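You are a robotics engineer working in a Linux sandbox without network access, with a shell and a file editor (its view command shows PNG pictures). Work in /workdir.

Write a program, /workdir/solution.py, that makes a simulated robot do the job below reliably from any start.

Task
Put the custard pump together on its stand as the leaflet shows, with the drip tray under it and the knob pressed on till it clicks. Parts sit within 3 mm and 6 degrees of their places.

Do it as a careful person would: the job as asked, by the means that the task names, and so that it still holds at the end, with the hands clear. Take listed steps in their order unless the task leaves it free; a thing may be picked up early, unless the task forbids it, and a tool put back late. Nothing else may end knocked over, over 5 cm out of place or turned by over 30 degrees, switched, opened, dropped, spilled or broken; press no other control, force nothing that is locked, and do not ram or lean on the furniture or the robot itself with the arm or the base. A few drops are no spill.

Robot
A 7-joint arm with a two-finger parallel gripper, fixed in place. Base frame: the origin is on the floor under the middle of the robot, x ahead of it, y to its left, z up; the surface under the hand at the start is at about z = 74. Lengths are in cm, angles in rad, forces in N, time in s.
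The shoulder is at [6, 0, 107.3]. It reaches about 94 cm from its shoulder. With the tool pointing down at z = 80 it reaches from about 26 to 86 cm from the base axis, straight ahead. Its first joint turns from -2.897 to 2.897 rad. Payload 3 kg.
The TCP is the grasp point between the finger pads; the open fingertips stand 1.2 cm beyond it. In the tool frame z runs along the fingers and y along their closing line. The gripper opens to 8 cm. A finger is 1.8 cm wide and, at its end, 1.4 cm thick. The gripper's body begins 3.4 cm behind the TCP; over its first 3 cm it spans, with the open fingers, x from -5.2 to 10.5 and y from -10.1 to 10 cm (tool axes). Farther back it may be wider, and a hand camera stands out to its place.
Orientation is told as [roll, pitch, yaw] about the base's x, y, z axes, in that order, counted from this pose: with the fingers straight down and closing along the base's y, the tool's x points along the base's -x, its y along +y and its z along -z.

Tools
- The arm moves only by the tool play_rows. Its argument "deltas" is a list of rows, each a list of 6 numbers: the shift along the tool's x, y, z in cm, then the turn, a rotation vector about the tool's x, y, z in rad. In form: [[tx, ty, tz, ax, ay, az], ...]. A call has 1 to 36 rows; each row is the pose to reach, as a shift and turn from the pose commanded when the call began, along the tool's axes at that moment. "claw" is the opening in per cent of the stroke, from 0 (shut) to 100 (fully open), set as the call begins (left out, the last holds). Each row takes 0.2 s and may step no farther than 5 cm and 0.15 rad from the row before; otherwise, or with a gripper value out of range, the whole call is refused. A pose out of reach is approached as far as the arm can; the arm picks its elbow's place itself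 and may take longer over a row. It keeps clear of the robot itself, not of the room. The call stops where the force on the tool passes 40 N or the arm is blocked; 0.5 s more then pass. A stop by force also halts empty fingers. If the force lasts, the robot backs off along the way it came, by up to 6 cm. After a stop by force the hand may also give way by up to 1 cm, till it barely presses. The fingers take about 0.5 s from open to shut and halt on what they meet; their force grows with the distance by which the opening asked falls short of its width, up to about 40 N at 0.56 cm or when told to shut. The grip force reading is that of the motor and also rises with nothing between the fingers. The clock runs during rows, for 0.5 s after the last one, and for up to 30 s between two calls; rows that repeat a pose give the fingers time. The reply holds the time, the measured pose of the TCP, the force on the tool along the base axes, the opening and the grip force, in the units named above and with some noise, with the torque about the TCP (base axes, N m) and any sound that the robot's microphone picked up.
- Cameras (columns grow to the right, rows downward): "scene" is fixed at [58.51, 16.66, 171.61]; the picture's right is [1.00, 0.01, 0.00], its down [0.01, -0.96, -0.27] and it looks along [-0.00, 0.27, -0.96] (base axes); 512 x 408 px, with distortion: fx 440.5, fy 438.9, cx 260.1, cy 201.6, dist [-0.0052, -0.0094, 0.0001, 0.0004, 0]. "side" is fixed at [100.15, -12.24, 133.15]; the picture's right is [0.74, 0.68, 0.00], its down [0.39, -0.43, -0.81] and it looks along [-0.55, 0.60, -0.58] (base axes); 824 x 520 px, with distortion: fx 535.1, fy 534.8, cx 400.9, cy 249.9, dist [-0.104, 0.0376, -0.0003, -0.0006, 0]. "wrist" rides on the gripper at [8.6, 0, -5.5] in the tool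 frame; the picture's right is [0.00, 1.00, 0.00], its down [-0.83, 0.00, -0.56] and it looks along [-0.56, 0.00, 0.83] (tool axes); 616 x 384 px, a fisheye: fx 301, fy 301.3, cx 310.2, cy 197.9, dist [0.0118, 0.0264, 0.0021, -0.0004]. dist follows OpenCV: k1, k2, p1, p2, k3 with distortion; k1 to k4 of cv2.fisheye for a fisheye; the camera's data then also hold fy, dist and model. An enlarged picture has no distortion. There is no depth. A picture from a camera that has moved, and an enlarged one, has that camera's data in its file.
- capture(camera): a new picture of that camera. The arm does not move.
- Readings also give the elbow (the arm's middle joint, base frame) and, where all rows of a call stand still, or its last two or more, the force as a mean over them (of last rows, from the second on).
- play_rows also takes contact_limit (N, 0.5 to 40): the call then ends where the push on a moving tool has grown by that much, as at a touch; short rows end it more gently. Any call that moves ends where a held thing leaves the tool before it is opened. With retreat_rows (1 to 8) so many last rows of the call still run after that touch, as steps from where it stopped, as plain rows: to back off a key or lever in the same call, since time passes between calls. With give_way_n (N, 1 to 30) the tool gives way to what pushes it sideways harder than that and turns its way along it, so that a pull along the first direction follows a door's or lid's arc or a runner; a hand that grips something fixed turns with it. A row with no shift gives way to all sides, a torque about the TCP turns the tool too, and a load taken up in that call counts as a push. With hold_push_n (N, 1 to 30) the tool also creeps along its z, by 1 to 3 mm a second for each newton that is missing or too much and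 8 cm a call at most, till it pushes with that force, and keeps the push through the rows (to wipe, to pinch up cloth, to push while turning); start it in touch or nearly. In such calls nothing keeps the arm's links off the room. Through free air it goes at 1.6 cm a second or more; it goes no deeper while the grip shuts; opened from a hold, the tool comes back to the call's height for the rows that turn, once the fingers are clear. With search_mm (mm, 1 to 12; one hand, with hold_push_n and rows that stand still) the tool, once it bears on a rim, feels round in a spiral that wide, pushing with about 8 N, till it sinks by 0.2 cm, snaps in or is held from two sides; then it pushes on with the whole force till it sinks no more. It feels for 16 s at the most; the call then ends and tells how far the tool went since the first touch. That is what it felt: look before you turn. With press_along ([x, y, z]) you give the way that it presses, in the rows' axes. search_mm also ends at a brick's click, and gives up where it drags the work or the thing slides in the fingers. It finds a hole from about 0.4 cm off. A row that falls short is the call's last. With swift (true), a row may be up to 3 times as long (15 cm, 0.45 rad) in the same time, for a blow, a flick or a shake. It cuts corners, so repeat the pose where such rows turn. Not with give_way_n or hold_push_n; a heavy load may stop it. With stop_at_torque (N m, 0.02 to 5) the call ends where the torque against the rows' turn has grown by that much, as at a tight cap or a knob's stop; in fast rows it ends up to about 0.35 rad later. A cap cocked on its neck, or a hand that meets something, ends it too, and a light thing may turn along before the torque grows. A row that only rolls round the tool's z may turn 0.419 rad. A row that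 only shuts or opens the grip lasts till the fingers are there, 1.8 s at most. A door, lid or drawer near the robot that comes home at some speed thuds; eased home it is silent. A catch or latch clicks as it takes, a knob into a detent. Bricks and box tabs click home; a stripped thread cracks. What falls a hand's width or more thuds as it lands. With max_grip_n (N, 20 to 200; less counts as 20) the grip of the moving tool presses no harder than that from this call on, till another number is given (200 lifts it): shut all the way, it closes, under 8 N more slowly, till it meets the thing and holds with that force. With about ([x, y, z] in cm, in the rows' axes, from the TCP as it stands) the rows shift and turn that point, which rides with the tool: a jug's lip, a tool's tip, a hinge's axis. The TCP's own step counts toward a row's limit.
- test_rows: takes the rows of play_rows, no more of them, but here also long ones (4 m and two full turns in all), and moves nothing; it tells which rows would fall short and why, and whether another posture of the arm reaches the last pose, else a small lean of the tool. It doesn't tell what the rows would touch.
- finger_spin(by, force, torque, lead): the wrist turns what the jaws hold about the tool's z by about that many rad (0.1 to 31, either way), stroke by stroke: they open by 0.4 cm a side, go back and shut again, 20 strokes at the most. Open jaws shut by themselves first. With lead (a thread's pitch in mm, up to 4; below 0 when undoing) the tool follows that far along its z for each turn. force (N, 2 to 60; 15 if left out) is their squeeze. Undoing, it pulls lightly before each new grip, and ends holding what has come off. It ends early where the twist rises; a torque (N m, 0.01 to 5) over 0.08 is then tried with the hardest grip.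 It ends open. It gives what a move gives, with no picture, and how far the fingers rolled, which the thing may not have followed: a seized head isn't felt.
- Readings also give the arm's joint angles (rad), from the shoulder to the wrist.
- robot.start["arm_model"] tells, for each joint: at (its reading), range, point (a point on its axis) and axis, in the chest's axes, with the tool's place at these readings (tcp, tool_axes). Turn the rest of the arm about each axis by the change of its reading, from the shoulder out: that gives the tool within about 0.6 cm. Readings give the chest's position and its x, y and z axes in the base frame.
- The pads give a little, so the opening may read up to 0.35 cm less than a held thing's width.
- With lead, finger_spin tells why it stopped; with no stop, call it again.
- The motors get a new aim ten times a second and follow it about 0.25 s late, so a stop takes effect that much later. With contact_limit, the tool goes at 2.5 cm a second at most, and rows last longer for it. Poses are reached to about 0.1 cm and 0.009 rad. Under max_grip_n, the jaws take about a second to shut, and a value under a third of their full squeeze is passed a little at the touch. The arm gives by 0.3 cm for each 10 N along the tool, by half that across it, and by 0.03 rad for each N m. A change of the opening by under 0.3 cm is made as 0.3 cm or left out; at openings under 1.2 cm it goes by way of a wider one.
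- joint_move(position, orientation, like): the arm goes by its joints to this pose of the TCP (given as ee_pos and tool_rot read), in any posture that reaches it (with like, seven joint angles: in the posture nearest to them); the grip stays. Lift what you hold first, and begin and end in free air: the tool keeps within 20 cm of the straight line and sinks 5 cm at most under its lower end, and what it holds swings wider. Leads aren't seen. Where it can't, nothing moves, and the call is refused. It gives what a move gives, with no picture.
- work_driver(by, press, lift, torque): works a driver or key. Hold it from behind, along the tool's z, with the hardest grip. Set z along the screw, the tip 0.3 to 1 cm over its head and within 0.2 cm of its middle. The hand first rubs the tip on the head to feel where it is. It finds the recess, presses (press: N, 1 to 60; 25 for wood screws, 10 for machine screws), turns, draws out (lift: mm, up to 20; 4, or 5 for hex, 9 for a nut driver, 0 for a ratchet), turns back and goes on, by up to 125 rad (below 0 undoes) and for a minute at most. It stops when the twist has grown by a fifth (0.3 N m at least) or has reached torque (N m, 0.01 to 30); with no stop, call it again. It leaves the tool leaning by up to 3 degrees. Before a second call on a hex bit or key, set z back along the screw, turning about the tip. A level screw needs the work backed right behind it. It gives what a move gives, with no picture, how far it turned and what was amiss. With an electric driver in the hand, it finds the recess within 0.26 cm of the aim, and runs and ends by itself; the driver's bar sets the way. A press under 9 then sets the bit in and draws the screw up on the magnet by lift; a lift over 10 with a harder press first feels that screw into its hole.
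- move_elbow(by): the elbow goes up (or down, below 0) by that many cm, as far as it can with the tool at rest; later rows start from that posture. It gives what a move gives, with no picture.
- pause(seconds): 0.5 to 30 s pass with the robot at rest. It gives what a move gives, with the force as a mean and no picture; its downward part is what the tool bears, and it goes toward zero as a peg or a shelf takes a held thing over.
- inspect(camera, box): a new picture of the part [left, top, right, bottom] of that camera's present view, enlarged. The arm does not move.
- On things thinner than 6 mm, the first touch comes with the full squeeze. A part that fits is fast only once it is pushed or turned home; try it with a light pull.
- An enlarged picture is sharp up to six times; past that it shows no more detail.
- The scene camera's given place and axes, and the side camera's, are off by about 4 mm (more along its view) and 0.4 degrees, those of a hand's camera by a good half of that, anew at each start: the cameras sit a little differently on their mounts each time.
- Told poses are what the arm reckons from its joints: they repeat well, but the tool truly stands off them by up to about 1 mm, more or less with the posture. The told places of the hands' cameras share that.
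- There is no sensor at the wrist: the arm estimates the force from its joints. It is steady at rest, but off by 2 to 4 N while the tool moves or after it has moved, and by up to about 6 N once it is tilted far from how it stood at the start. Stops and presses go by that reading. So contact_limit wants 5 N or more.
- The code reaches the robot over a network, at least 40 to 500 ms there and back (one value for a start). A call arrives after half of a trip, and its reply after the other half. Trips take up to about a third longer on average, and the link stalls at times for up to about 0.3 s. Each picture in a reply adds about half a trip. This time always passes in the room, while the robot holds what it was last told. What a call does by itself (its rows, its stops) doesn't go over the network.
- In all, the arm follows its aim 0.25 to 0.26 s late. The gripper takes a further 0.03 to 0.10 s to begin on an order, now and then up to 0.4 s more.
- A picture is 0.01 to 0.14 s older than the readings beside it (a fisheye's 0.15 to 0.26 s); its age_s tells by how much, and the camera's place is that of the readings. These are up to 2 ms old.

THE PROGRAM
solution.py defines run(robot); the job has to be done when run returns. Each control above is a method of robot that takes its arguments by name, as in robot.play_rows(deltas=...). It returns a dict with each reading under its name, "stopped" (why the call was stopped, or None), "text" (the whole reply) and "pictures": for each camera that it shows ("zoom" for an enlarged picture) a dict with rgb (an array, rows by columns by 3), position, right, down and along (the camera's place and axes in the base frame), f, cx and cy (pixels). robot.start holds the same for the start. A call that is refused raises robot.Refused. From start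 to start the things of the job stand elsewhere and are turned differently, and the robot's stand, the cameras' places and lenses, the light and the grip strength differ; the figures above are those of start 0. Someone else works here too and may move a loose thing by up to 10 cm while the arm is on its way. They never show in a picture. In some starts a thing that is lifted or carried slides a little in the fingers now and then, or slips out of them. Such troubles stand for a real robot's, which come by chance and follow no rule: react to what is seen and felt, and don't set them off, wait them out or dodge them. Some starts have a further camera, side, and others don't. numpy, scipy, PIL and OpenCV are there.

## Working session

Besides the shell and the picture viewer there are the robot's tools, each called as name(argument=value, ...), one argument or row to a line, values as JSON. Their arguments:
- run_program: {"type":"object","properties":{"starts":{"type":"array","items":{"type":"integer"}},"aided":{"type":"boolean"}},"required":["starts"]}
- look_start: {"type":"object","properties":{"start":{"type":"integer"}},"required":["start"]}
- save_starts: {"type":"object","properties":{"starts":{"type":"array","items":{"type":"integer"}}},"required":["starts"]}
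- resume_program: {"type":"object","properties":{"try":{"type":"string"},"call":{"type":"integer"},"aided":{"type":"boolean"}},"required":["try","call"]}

Start 0 reads:
clock: 0.0
ee_pos: [42.64, 23.11, 104.91]
tool_rot: [0.0, 0.0, 0.0]
wrist_force: [0.0, 0.0, 0.0]
wrist_torque: [0.0, 0.0, 0.0]
gripper_width: 8.0
grasp_force: 0.0
joint angles: [0.534, -0.318, 0.028, 2.473, 0.01, 0.988, 0.553]
elbow: [4.1, -0.8, 139.9]
chest position: [0.0, 0.0, 107.31]
chest axes: [[1.0, 0.0, 0.0], [0.0, 1.0, 0.0], [0.0, 0.0, 1.0]]
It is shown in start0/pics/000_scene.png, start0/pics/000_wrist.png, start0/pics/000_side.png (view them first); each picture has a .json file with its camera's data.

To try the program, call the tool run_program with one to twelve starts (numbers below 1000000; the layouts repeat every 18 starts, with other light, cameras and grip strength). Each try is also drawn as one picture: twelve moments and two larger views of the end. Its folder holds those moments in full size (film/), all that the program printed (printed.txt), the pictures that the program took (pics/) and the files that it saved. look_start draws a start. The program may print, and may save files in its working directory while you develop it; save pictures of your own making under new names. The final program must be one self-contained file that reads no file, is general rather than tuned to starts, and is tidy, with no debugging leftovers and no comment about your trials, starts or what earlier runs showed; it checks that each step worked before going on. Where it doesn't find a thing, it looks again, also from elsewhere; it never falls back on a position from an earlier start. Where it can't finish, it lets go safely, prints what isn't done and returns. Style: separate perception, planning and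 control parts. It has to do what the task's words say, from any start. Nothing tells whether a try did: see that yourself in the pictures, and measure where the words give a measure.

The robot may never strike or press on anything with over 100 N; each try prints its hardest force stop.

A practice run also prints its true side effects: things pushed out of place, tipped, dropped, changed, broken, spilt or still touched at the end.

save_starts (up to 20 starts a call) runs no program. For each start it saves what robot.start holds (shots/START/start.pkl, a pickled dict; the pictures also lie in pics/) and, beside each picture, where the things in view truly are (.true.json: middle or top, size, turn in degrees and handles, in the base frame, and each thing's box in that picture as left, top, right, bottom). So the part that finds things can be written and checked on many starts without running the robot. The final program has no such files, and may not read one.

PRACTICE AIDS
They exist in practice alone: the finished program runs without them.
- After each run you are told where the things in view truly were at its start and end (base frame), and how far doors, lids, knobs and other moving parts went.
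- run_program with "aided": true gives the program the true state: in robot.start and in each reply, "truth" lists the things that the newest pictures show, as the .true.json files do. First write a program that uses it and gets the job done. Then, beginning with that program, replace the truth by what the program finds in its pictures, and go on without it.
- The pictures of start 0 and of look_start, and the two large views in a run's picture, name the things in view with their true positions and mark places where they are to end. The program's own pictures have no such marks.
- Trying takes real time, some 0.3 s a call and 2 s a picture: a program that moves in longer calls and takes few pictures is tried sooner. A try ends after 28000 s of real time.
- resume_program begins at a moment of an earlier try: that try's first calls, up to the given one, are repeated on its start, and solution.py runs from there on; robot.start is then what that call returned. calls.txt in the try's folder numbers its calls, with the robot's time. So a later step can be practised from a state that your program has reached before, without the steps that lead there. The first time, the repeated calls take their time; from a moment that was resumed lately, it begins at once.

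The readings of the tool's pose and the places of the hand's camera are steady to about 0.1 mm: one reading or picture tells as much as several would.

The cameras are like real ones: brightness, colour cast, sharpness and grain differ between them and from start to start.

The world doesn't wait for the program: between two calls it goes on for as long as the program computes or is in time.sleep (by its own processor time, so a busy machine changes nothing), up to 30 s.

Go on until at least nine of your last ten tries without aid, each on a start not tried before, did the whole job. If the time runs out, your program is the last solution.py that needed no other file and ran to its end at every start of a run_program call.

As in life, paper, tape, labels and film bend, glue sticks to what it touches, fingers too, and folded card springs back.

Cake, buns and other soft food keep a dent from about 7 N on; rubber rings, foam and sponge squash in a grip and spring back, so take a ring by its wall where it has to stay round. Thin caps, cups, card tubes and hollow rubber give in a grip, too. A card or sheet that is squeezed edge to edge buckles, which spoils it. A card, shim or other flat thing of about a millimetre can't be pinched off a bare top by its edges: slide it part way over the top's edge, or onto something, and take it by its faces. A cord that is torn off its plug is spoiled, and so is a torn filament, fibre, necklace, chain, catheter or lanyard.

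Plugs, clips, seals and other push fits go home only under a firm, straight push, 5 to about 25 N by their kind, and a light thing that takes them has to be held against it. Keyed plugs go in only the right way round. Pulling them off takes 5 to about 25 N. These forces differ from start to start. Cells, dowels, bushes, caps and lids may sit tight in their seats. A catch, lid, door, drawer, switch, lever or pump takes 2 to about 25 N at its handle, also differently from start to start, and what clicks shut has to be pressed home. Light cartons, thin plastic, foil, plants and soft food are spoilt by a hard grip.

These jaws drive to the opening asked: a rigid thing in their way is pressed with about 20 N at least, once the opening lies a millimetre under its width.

```bash
cd /workdir; ls -laR . | head -50; cat start0/pics/*.json; nproc; free -g; python3 -V; python3 -c "import cv2, scipy, numpy; print(cv2.__version__, scipy.__version__, numpy.__version__)"; pip list 2>/dev/null
```

```text
.:
total 16
drwxr-xr-x  4 agent agent 4096 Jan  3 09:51 .
drwxr-xr-x 22 root  root  4096 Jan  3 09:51 ..
drwxr-xr-x  2 agent agent 4096 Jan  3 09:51 pics
drwxr-xr-x  3 agent agent 4096 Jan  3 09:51 start0

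./pics:
total 8
drwxr-xr-x 2 agent agent 4096 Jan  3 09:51 .
drwxr-xr-x 4 agent agent 4096 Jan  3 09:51 ..

./start0:
total 12
drwxr-xr-x 3 agent agent 4096 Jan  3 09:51 .
drwxr-xr-x 4 agent agent 4096 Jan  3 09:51 ..
drwxr-xr-x 2 agent agent 4096 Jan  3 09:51 pics

./start0/pics:
total 1264
drwxr-xr-x 2 agent agent   4096 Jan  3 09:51 .
drwxr-xr-x 3 agent agent   4096 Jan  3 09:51 ..
-rw-r--r-- 1 agent agent    273 Jan  1  1970 000_scene.json
-rw-r--r-- 1 agent agent 350485 Jan  1  1970 000_scene.png
-rw-r--r-- 1 agent agent    275 Jan  1  1970 000_side.json
-rw-r--r-- 1 agent agent 554404 Jan  1  1970 000_side.png
-rw-r--r-- 1 agent agent    267 Jan  1  1970 000_wrist.json
-rw-r--r-- 1 agent agent 363329 Jan  1  1970 000_wrist.png
{"position": [58.51, 16.66, 171.61], "right": [0.9999, 0.0112, 0.0], "down": [0.0108, -0.9627, -0.2704], "along": [-0.003, 0.2704, -0.9627], "f": 440.5, "cx": 260.1, "cy": 201.6, "fy": 438.9, "dist": [-0.0052, -0.0094, 0.0001, 0.0004, 0], "model": "radial", "age_s": 0.053}{"position": [100.15, -12.24, 133.15], "right": [0.7369, 0.676, 0.0], "down": [0.3918, -0.4271, -0.8149], "along": [-0.5508, 0.6005, -0.5796], "f": 535.1, "cx": 400.9, "cy": 249.9, "fy": 534.8, "dist": [-0.104, 0.0376, -0.0003, -0.0006, 0], "model": "radial", "age_s": 0.023}{"position": [34.02, 23.08, 110.32], "right": [-0.0, 1.0, 0.0005], "down": [0.8265, -0.0002, 0.5629], "along": [0.5629, 0.0004, -0.8265], "f": 301.0, "cx": 310.2, "cy": 197.9, "fy": 301.3, "dist": [0.0118, 0.0264, 0.0021, -0.0004], "model": "fisheye", "age_s": 0.179}2
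               total        used        free      shared  buff/cache   available
Mem:               3           0           3           0           0           3
Swap:              0           0           0
Python 3.13.15
4.12.0 1.16.1 2.3.5
```

View /workdir/start0/pics/000_scene.png

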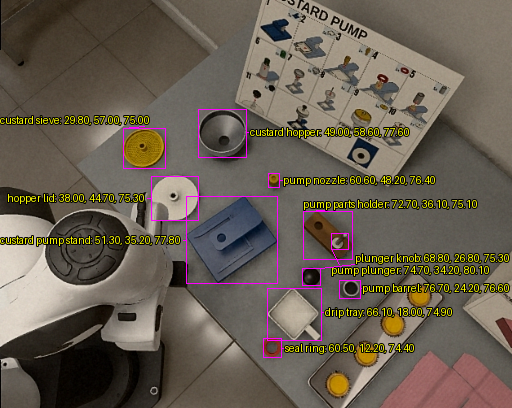

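View /workdir/start0/pics/000_wrist.png

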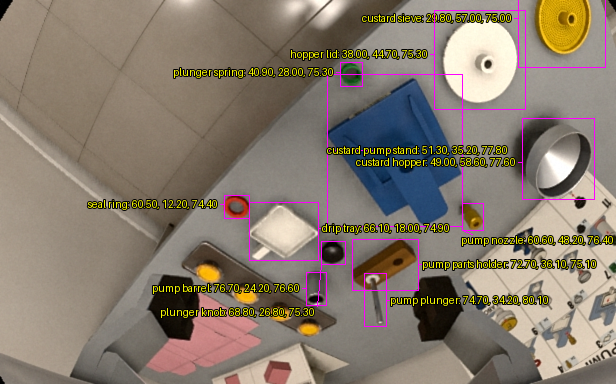

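View /workdir/start0/pics/000_side.png

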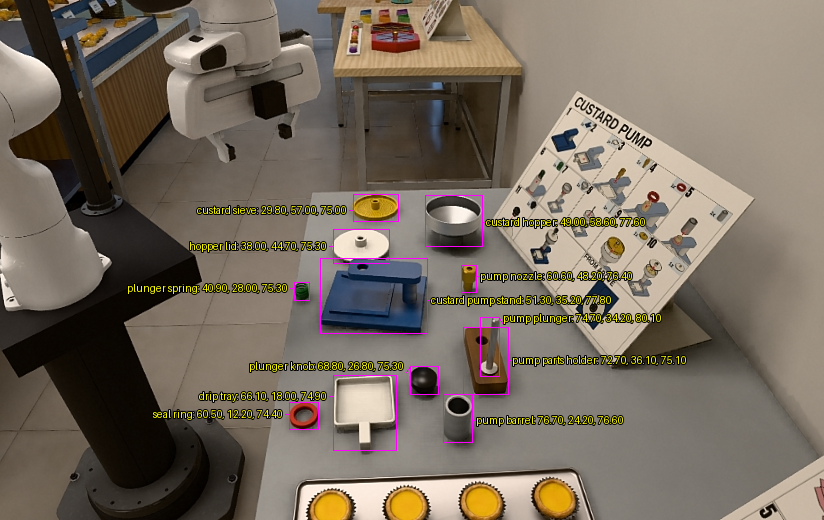

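save_starts(
  starts=[0,1,2,3,4,5,6,7,8,9,10,11,12,13,14,15,16,17],
)

```text
shots/0: start.pkl, pics/000_scene.true.json, pics/000_wrist.true.json, pics/000_side.true.json
shots/1: start.pkl, pics/000_scene.true.json, pics/000_wrist.true.json, pics/000_side.true.json
shots/2: start.pkl, pics/000_scene.true.json, pics/000_wrist.true.json, pics/000_side.true.json
shots/3: start.pkl, pics/000_scene.true.json, pics/000_wrist.true.json, pics/000_side.true.json
shots/4: start.pkl, pics/000_scene.true.json, pics/000_wrist.true.json, pics/000_side.true.json
shots/5: start.pkl, pics/000_scene.true.json, pics/000_wrist.true.json, pics/000_side.true.json
shots/6: start.pkl, pics/000_scene.true.json, pics/000_wrist.true.json, pics/000_side.true.json
shots/7: start.pkl, pics/000_scene.true.json, pics/000_wrist.true.json, pics/000_side.true.json
shots/8: start.pkl, pics/000_scene.true.json, pics/000_wrist.true.json, pics/000_side.true.json
shots/9: start.pkl, pics/000_scene.true.json, pics/000_wrist.true.json, pics/000_side.true.json
shots/10: start.pkl, pics/000_scene.true.json, pics/000_wrist.true.json, pics/000_side.true.json
shots/11: start.pkl, pics/000_scene.true.json, pics/000_wrist.true.json, pics/000_side.true.json
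shots/12: start.pkl, pics/000_scene.true.json, pics/000_wrist.true.json, pics/000_side.true.json
shots/13: start.pkl, pics/000_scene.true.json, pics/000_wrist.true.json, pics/000_side.true.json
shots/14: start.pkl, pics/000_scene.true.json, pics/000_wrist.true.json, pics/000_side.true.json
shots/15: start.pkl, pics/000_scene.true.json, pics/000_wrist.true.json, pics/000_side.true.json
shots/16: start.pkl, pics/000_scene.true.json, pics/000_wrist.true.json, pics/000_side.true.json
shots/17: start.pkl, pics/000_scene.true.json, pics/000_wrist.true.json, pics/000_side.true.json
```

```bash
cd /workdir; ls shots shots/0 shots/0/pics; cat shots/0/pics/*scene.true.json; python3 -c "
import pickle
d=pickle.load(open('shots/0/start.pkl','rb'))
for k,v in d.items():
    if k!='pictures': print(k, v)
for k,v in d['pictures'].items(): print(k, {a:(b if a!='rgb' else b.shape) for a,b in v.items()})
"
```

```text
shots:
0
1
10
11
12
13
14
15
16
17
2
3
4
5
6
7
8
9

shots/0:
pics
start.pkl

shots/0/pics:
000_scene.json
000_scene.png
000_scene.true.json
000_side.json
000_side.png
000_side.true.json
000_wrist.json
000_wrist.png
000_wrist.true.json
{"time_s": 0.0, "things": [{"name": "custard pump stand", "centre": [51.3, 35.2, 77.8], "size": [13.0, 16.0, 7.6], "yaw": -54.0, "tilt": 0, "foot_top_z": [74.0, 81.6], "box": [186, 196, 277, 283]}, {"name": "drip tray", "centre": [66.1, 18.0, 74.9], "size": [8.0, 11.2, 1.8], "yaw": 47.0, "tilt": 0, "foot_top_z": [74.0, 75.8], "box": [267, 288, 321, 340]}, {"name": "pump nozzle", "centre": [60.6, 48.2, 76.4], "size": [2.4, 2.4, 4.8], "yaw": 175.0, "tilt": 0, "foot_top_z": [74.0, 78.8], "box": [268, 173, 279, 187]}, {"name": "seal ring", "centre": [60.5, 12.2, 74.4], "size": [3.8, 3.8, 0.8], "yaw": 54.0, "tilt": 0, "foot_top_z": [74.0, 74.8], "box":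 [263, 338, 281, 357]}, {"name": "pump barrel", "centre": [76.7, 24.2, 76.6], "size": [3.4, 3.4, 5.2], "yaw": 83.0, "tilt": 0, "foot_top_z": [74.0, 79.2], "box": [339, 280, 360, 298]}, {"name": "plunger spring", "centre": [40.9, 28.0, 75.3], "size": [2.3, 2.2, 2.6], "yaw": 61.0, "tilt": 0, "foot_top_z": [74.0, 76.6]}, {"name": "custard hopper", "centre": [49.0, 58.6, 77.6], "size": [10.6, 10.6, 7.2], "yaw": -26.0, "tilt": 0, "foot_top_z": [74.0, 81.2], "box": [198, 109, 246, 157]}, {"name": "pump plunger", "centre": [74.7, 34.2, 80.1], "size": [2.4, 2.4, 11.2], "yaw": -45.0, "tilt": 0, "foot_top_z": [74.5, 85.7], "box": [331, 233, 348, 249]}, {"name": "custard sieve", "centre": [29.8, 57.0, 75.0], "size": [9.7, 9.7, 2.1], "yaw": -117.0, "tilt": 0, "foot_top_z": [74.0, 76.1], "box": [123, 128, 165, 168]}, {"name": "hopper lid", "centre": [38.0, 44.7, 75.3], "size": [10.8, 10.8, 2.6], "yaw": -53.0, "tilt": 0, "foot_top_z": [74.0, 76.6], "box": [151, 176, 198, 220]}, {"name": "plunger knob", "centre": [68.8, 26.8, 75.3], "size": [3.8, 3.8, 2.7], "yaw": -26.0, "tilt": 0, "foot_top_z": [74.0, 76.7], "box": [302, 268, 320, 285]}, {"name": "pump parts holder", "centre": [72.7, 36.1, 75.1], "size": [11.0, 4.5, 2.3], "yaw": -45.0, "tilt": 0, "foot_top_z": [74.0, 76.3], "box": [303, 211, 352, 259]}]}stopped None
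text clock: 0.0
ee_pos: [42.64, 23.11, 104.91]
tool_rot: [0.0, 0.0, 0.0]
wrist_force: [0.0, 0.0, 0.0]
wrist_torque: [0.0, 0.0, 0.0]
gripper_width: 8.0
grasp_force: 0.0
joint angles: [0.534, -0.318, 0.028, 2.473, 0.01, 0.988, 0.553]
elbow: [4.1, -0.8, 139.9]
chest position: [0.0, 0.0, 107.31]
chest axes: [[1.0, 0.0, 0.0], [0.0, 1.0, 0.0], [0.0, 0.0, 1.0]]
clock 0.0
ee_pos [42.64, 23.11, 104.91]
tool_rot [0.0, 0.0, 0.0]
wrist_force [0.0, 0.0, 0.0]
wrist_torque [0.0, 0.0, 0.0]
gripper_width 8.0
grasp_force 0.0
joint angles [0.534, -0.318, 0.028, 2.473, 0.01, 0.988, 0.553]
elbow [4.1, -0.8, 139.9]
chest position [0.0, 0.0, 107.31]
chest axes [[1.0, 0.0, 0.0], [0.0, 1.0, 0.0], [0.0, 0.0, 1.0]]
arm_model {'at': [0.53337, -0.31835, 0.02793, 2.47278, 0.01047, 0.98751, 0.55414], 'range': [[-2.86234, 2.86234], [-1.72788, 1.72788], [-2.86234, 2.86234], [0.10472, 3.03687], [-2.86234, 2.86234], [-0.57596, 3.12414], [-3.64774, 2.07694]], 'point': [[6.0, 0.0, 0.0], [6.0, 0.0, 0.0], [-2.52, -5.03, 30.01], [4.11, -0.85, 32.59], [35.18, 18.48, 18.31], [35.18, 18.48, 18.31], [42.65, 23.11, 7.6]], 'axis': [[0.0, 0.0, 1.0], [-0.5085, 0.8611, 0.0], [-0.2695, -0.1591, 0.9498], [-0.5312, 0.8472, -0.0088], [0.7095, 0.4391, -0.5512], [-0.5263, 0.8503, 0.0], [-0.0005, -0.0003, -1.0]], 'slides': [False, False, False, False, False, False, False], 'tcp': [42.65, 23.11, -2.4], 'tool_axes': [[-1.0, -0.0001, 0.0005], [-0.0001, 1.0, -0.0003], [-0.0005, -0.0003, -1.0]]}
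scene {'position': array([ 58.51,  16.66, 171.61]), 'right': array([0.9999, 0.0112, 0.    ]), 'down': array([ 0.0108, -0.9627, -0.2704]), 'along': array([-0.003 ,  0.2704, -0.9627]), 'f': 440.5, 'cx': 260.1, 'cy': 201.6, 'fy': 438.9, 'dist': array([-0.0052, -0.0094,  0.0001,  0.0004,  0.    ]), 'model': 'radial', 'age_s': 0.053, 'rgb': (408, 512, 3)}
wrist {'position': array([ 34.02,  23.08, 110.32]), 'right': array([-0.e+00,  1.e+00,  5.e-04]), 'down': array([ 8.265e-01, -2.000e-04,  5.629e-01]), 'along': array([ 5.629e-01,  4.000e-04, -8.265e-01]), 'f': 301.0, 'cx': 310.2, 'cy': 197.9, 'fy': 301.3, 'dist': array([ 0.0118,  0.0264,  0.0021, -0.0004]), 'model': 'fisheye', 'age_s': 0.179, 'rgb': (384, 616, 3)}
side {'position': array([100.15, -12.24, 133.15]), 'right': array([0.7369, 0.676 , 0.    ]), 'down': array([ 0.3918, -0.4271, -0.8149]), 'along': array([-0.5508,  0.6005, -0.5796]), 'f': 535.1, 'cx': 400.9, 'cy': 249.9, 'fy': 534.8, 'dist': array([-0.104 ,  0.0376, -0.0003, -0.0006,  0.    ]), 'model': 'radial', 'age_s': 0.023, 'rgb': (520, 824, 3)}
```

```bash
cd /workdir; cat > solution.py <<'E'
def run(robot):
    r = robot.inspect(camera="side", box=[490, 85, 760, 370])
    print(r["text"]); print({k:(v if k!='rgb' else v.shape) for k,v in r["pictures"]["zoom"].items()})
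    for b in ([540,90,680,190],[500,140,640,240],[600,130,740,230],[560,190,700,290],[500,190,640,290],[540,250,680,350],[310,245,447,345],[400,300,540,450],[280,360,420,460],[320,185,490,275]):
        robot.inspect(camera="side", box=b)
    for b in ([235,0,335,80],[300,20,400,100],[370,50,470,130],[235,55,335,135],[300,80,420,180],[180,190,290,290],[255,200,375,360]):
        robot.inspect(camera="scene", box=b)
E
python3 - <<'E'
import cv2, numpy as np
ims=[cv2.imread(f'/workdir/shots/{i}/pics/000_scene.png') for i in range(18)]
print([i.shape for i in ims])
ims=[cv2.resize(i,(512,408)) for i in ims]
cv2.imwrite('/workdir/pics/m1.png',np.vstack([np.hstack(ims[r*3:r*3+3]) for r in range(3)]))
cv2.imwrite('/workdir/pics/m2.png',np.vstack([np.hstack(ims[9+r*3:9+r*3+3]) for r in range(3)]))
E
```

```text
[(408, 512, 3), (408, 512, 3), (408, 512, 3), (408, 512, 3), (408, 512, 3), (408, 512, 3), (408, 512, 3), (408, 512, 3), (408, 512, 3), (408, 512, 3), (408, 512, 3), (408, 512, 3), (408, 512, 3), (408, 512, 3), (408, 512, 3), (408, 512, 3), (408, 512, 3), (408, 512, 3)]
```

run_program(
  starts=[0],
  aided=true,
)

```text
start 0: the program ran to its end; ended at 10 s after 18 calls; force stops 0; side effects: none; picture: runs/002_start0/film.png
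truly, at the start (base frame, cm): custard pump stand middle [51.3, 35.2, 77.8], turned -54.0 degrees; drip tray middle [66.1, 18.0, 74.9], turned 47.0 degrees; pump nozzle middle [60.6, 48.2, 76.4], turned 175.0 degrees; seal ring middle [60.5, 12.2, 74.4], turned 54.0 degrees; pump barrel middle [76.7, 24.2, 76.6], turned 83.0 degrees; plunger spring middle [40.9, 28.0, 75.3], turned 61.0 degrees; custard hopper middle [49.0, 58.6, 77.6], turned -26.0 degrees; pump plunger middle [74.7, 34.2, 80.1], turned -45.0 degrees; custard sieve middle [29.8, 57.0, 75.0], turned -117.0 degrees; hopper lid middle [38.0, 44.7, 75.3], turned -53.0 degrees; plunger knob middle [68.8, 26.8, 75.3], turned -26.0 degrees; pump parts holder middle [72.7, 36.1, 75.1], turned -45.0 degrees
truly, at the end (base frame, cm): custard pump stand middle [51.3, 35.2, 77.8], turned -54.0 degrees; drip tray middle [66.1, 18.0, 74.9], turned 47.0 degrees; pump nozzle middle [60.6, 48.2, 76.4], turned 175.0 degrees; seal ring middle [60.5, 12.2, 74.4], turned 54.0 degrees; pump barrel middle [76.7, 24.2, 76.6], turned 83.0 degrees; plunger spring middle [40.9, 28.0, 75.3], turned 61.0 degrees; custard hopper middle [49.0, 58.6, 77.6], turned -26.0 degrees; pump plunger middle [74.7, 34.2, 80.1], turned -45.0 degrees; custard sieve middle [29.8, 57.0, 75.0], turned -117.0 degrees; hopper lid middle [38.0, 44.7, 75.3], turned -53.0 degrees; plunger knob middle [68.8, 26.8, 75.3], turned -26.0 degrees; pump parts holder middle [72.7, 36.1, 75.1], turned -45.0 degrees
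1.73 times; it has an f, cx and cy of its own
{'position': array([100.15, -12.24, 133.15]), 'right': array([0.7369, 0.676 , 0.    ]), 'down': array([ 0.3918, -0.4271, -0.8149]), 'along': array([-0.5508,  0.6005, -0.5796]), 'f': 923.7, 'cx': 21.2, 'cy': 299.5, 'age_s': 0.053, 'rgb': (517, 824, 3)}
```

View /workdir/pics/m1.png

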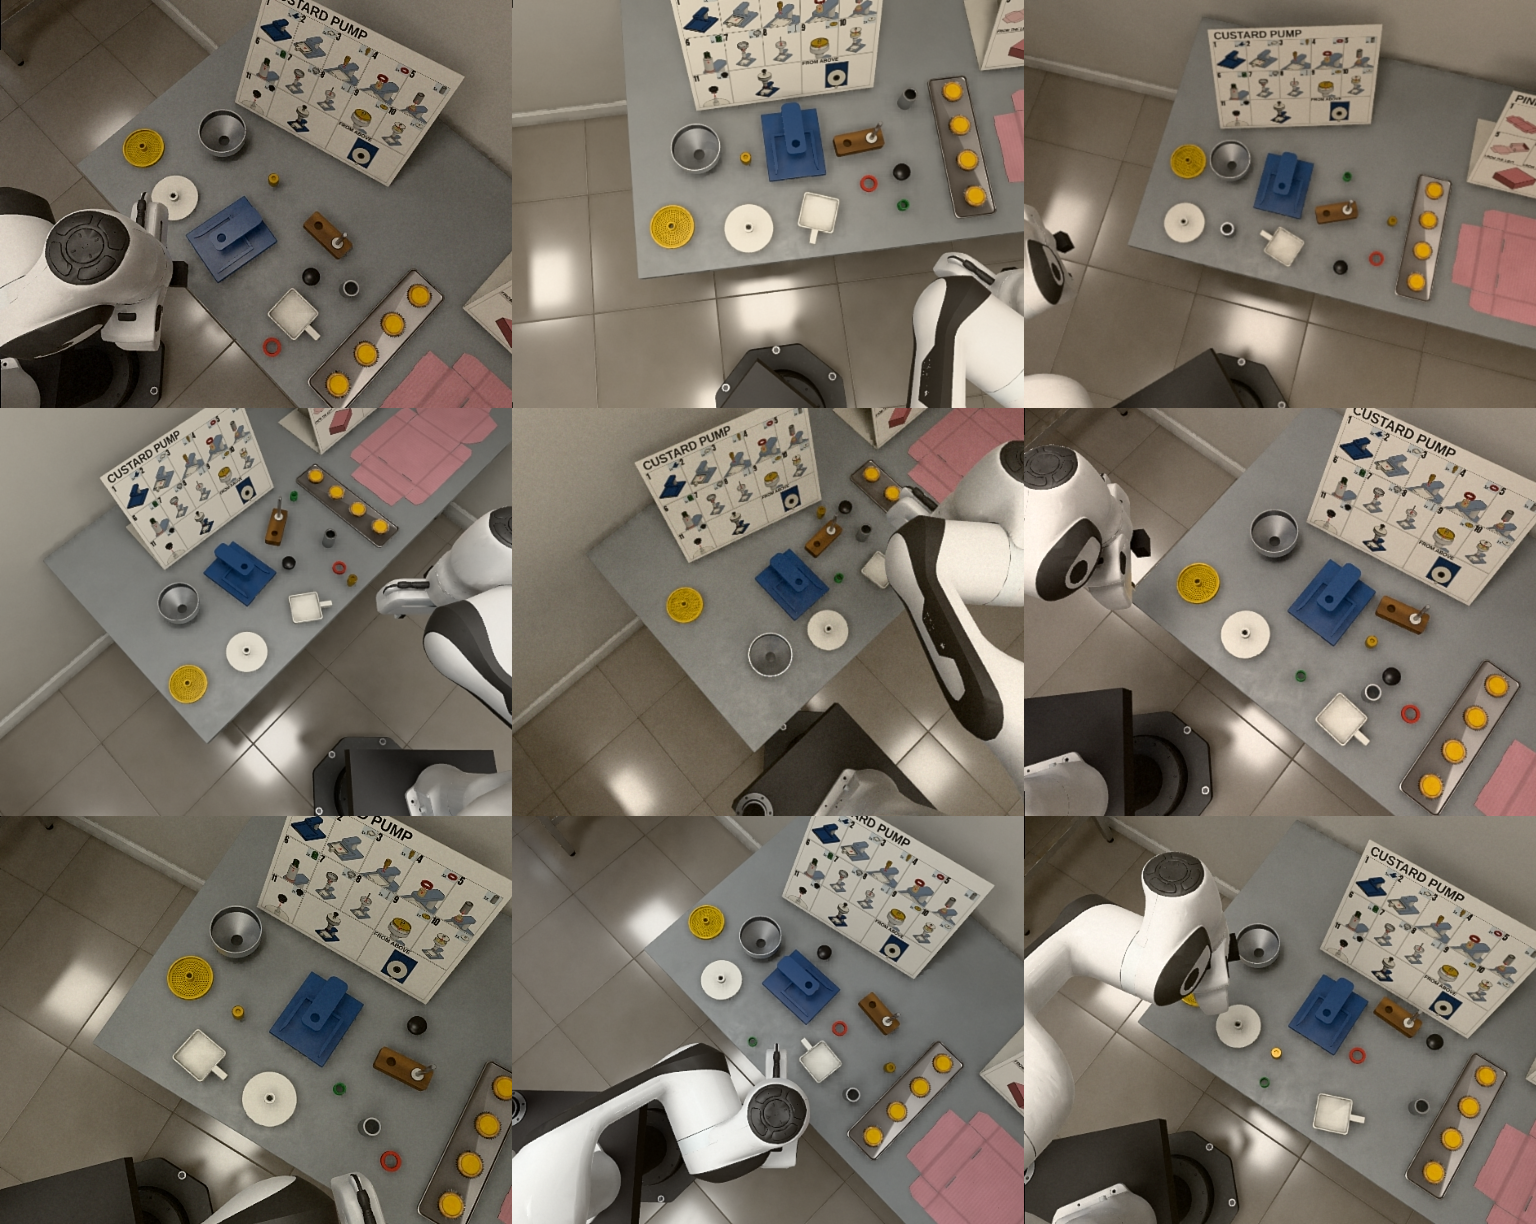

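View /workdir/pics/m2.png

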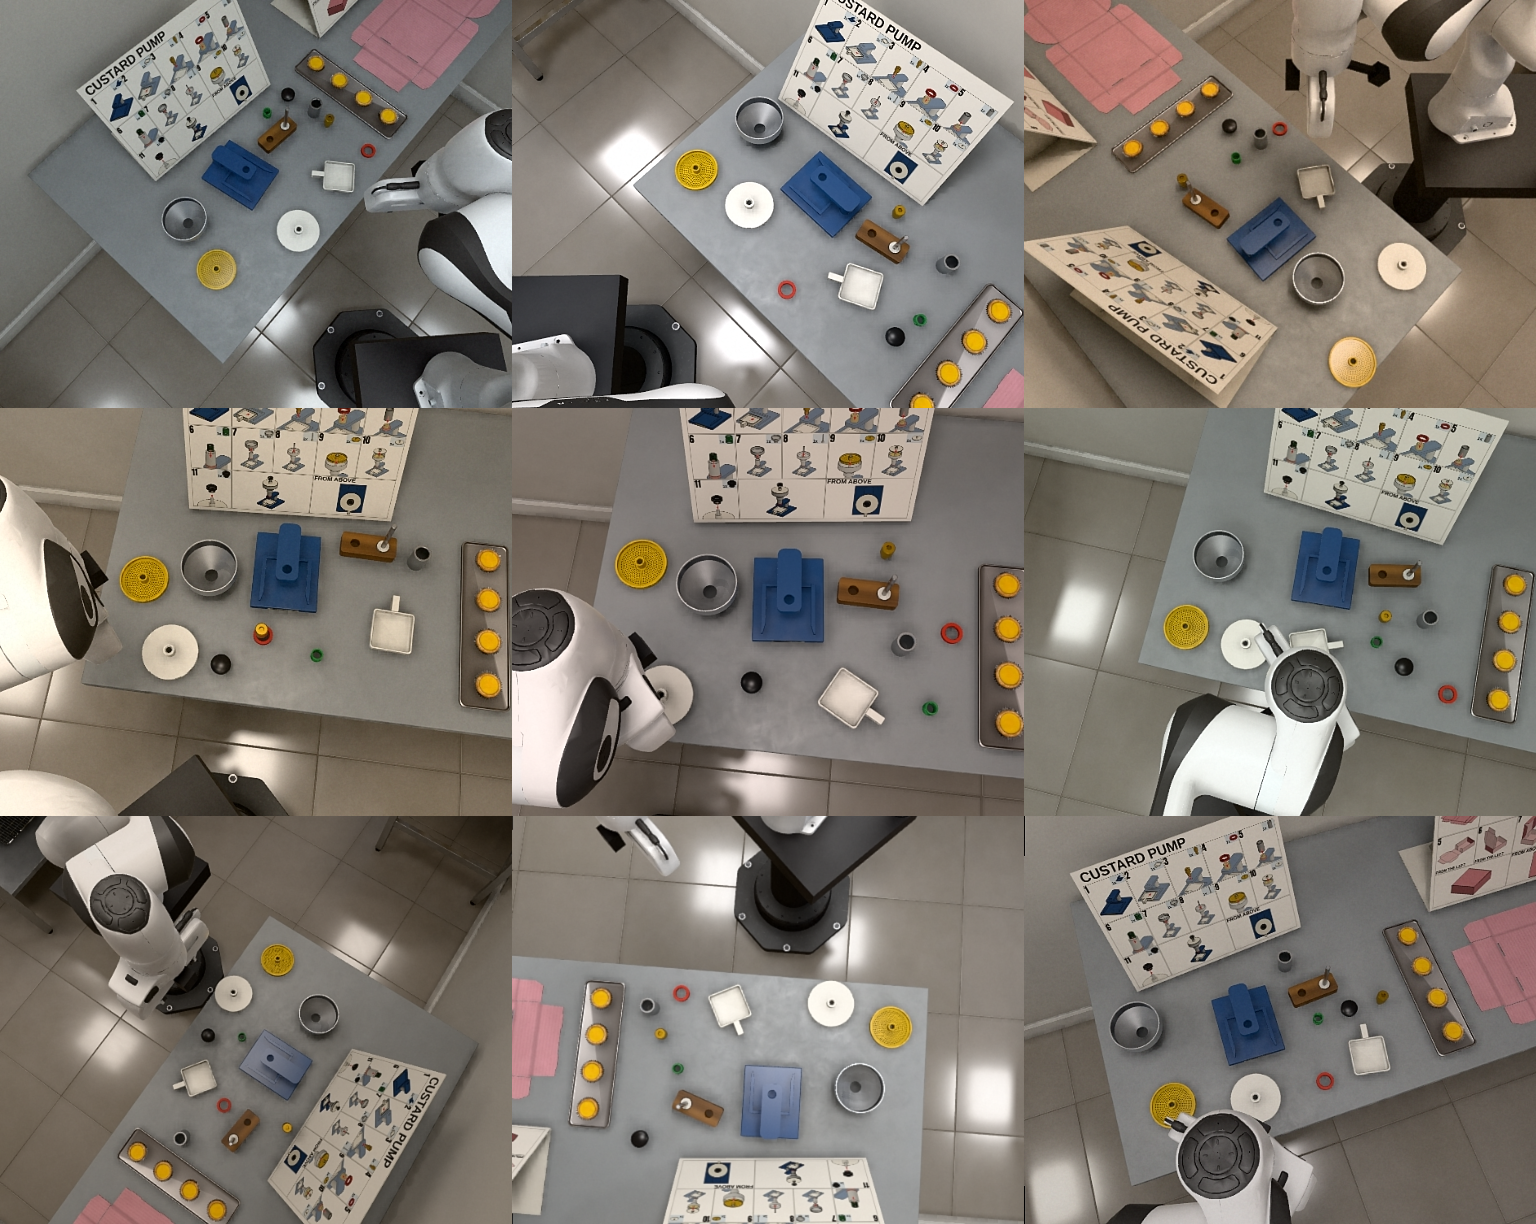

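```bash
cd /workdir; ls runs/002_start0 runs/002_start0/pics; cat runs/002_start0/calls.txt | head -30; cat runs/002_start0/printed.txt
```

```text
runs/002_start0:
calls.txt
film
film.png
pics
printed.txt
solution.py

runs/002_start0/pics:
000_scene.json
000_scene.png
000_side.json
000_side.png
000_wrist.json
000_wrist.png
001_zoom.json
001_zoom.png
002_zoom.json
002_zoom.png
003_zoom.json
003_zoom.png
004_zoom.json
004_zoom.png
005_zoom.json
005_zoom.png
006_zoom.json
006_zoom.png
007_zoom.json
007_zoom.png
008_zoom.json
008_zoom.png
009_zoom.json
009_zoom.png
010_zoom.json
010_zoom.png
012_zoom.json
012_zoom.png
013_zoom.json
013_zoom.png
014_zoom.json
014_zoom.png
015_zoom.json
015_zoom.png
016_zoom.json
016_zoom.png
017_zoom.json
017_zoom.png
018_zoom.json
018_zoom.png
019_zoom.json
019_zoom.png
1 0.2 s inspect
2 0.8 s inspect
3 1.3 s inspect
4 1.9 s inspect
5 2.5 s inspect
6 3.1 s inspect
7 3.6 s inspect
8 4.1 s inspect
9 4.7 s inspect
10 5.2 s inspect
11 5.8 s inspect
12 6.3 s inspect
13 6.8 s inspect
14 7.4 s inspect
15 7.9 s inspect
16 8.4 s inspect
17 8.9 s inspect
18 9.5 s inspect
1.73 times; it has an f, cx and cy of its own
{'position': array([100.15, -12.24, 133.15]), 'right': array([0.7369, 0.676 , 0.    ]), 'down': array([ 0.3918, -0.4271, -0.8149]), 'along': array([-0.5508,  0.6005, -0.5796]), 'f': 923.7, 'cx': 21.2, 'cy': 299.5, 'age_s': 0.053, 'rgb': (517, 824, 3)}
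```

View /workdir/runs/002_start0/pics/001_zoom.png

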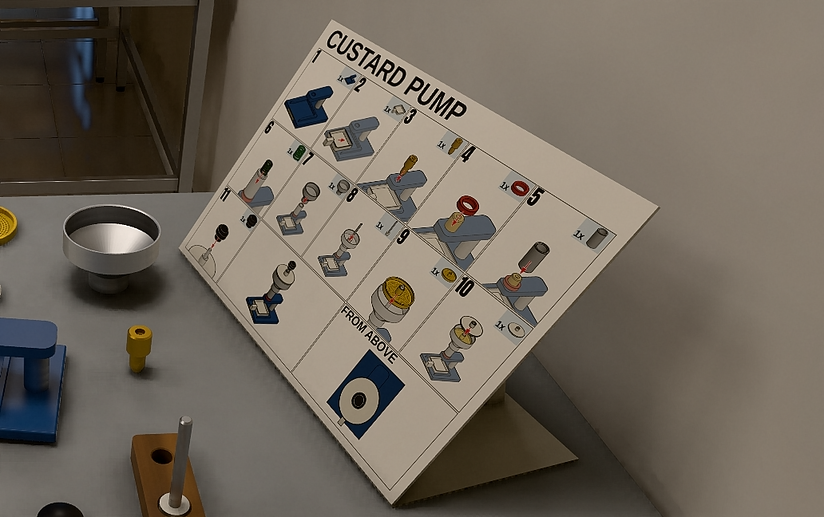

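View /workdir/runs/002_start0/pics/002_zoom.png

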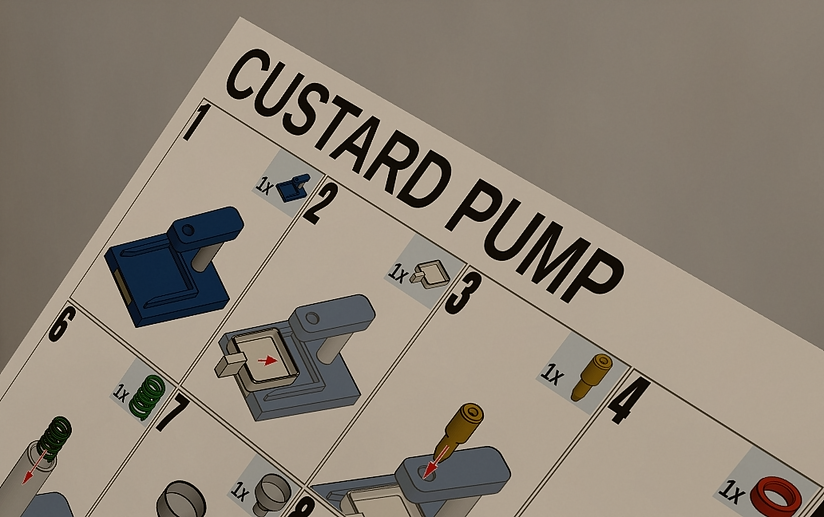

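View /workdir/runs/002_start0/pics/008_zoom.png

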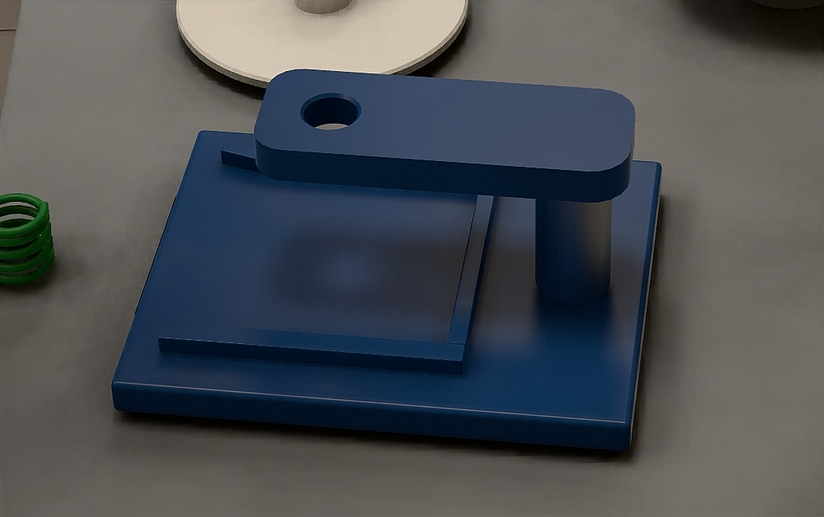

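View /workdir/runs/002_start0/pics/009_zoom.png

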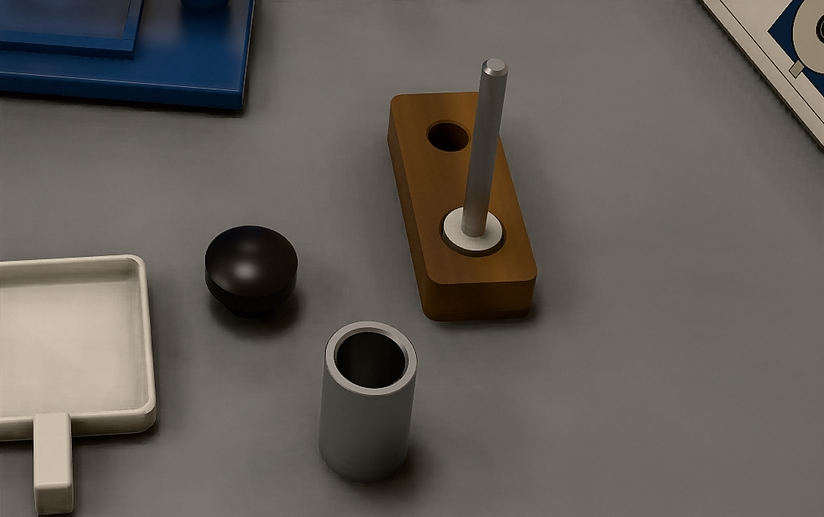

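```bash
cd /workdir; python3 - <<'E'
import cv2, numpy as np
p='/workdir/runs/002_start0/pics/'
ims=[cv2.imread(p+f'{i:03d}_zoom.png') for i in (3,4,5,6)]
ims=[cv2.convertScaleAbs(i,alpha=1.4) for i in ims]
cv2.imwrite('pics/a.png',np.vstack([np.hstack(ims[:2]),np.hstack(ims[2:])]))
ims=[cv2.imread(p+f'{i:03d}_zoom.png') for i in (7,10,12)]
ims=[cv2.convertScaleAbs(i,alpha=1.4) for i in ims]
cv2.imwrite('pics/b.png',np.vstack([np.hstack(ims[:2]),np.hstack([ims[2],ims[2]*0])]))
E
```

```text
(no output)
```

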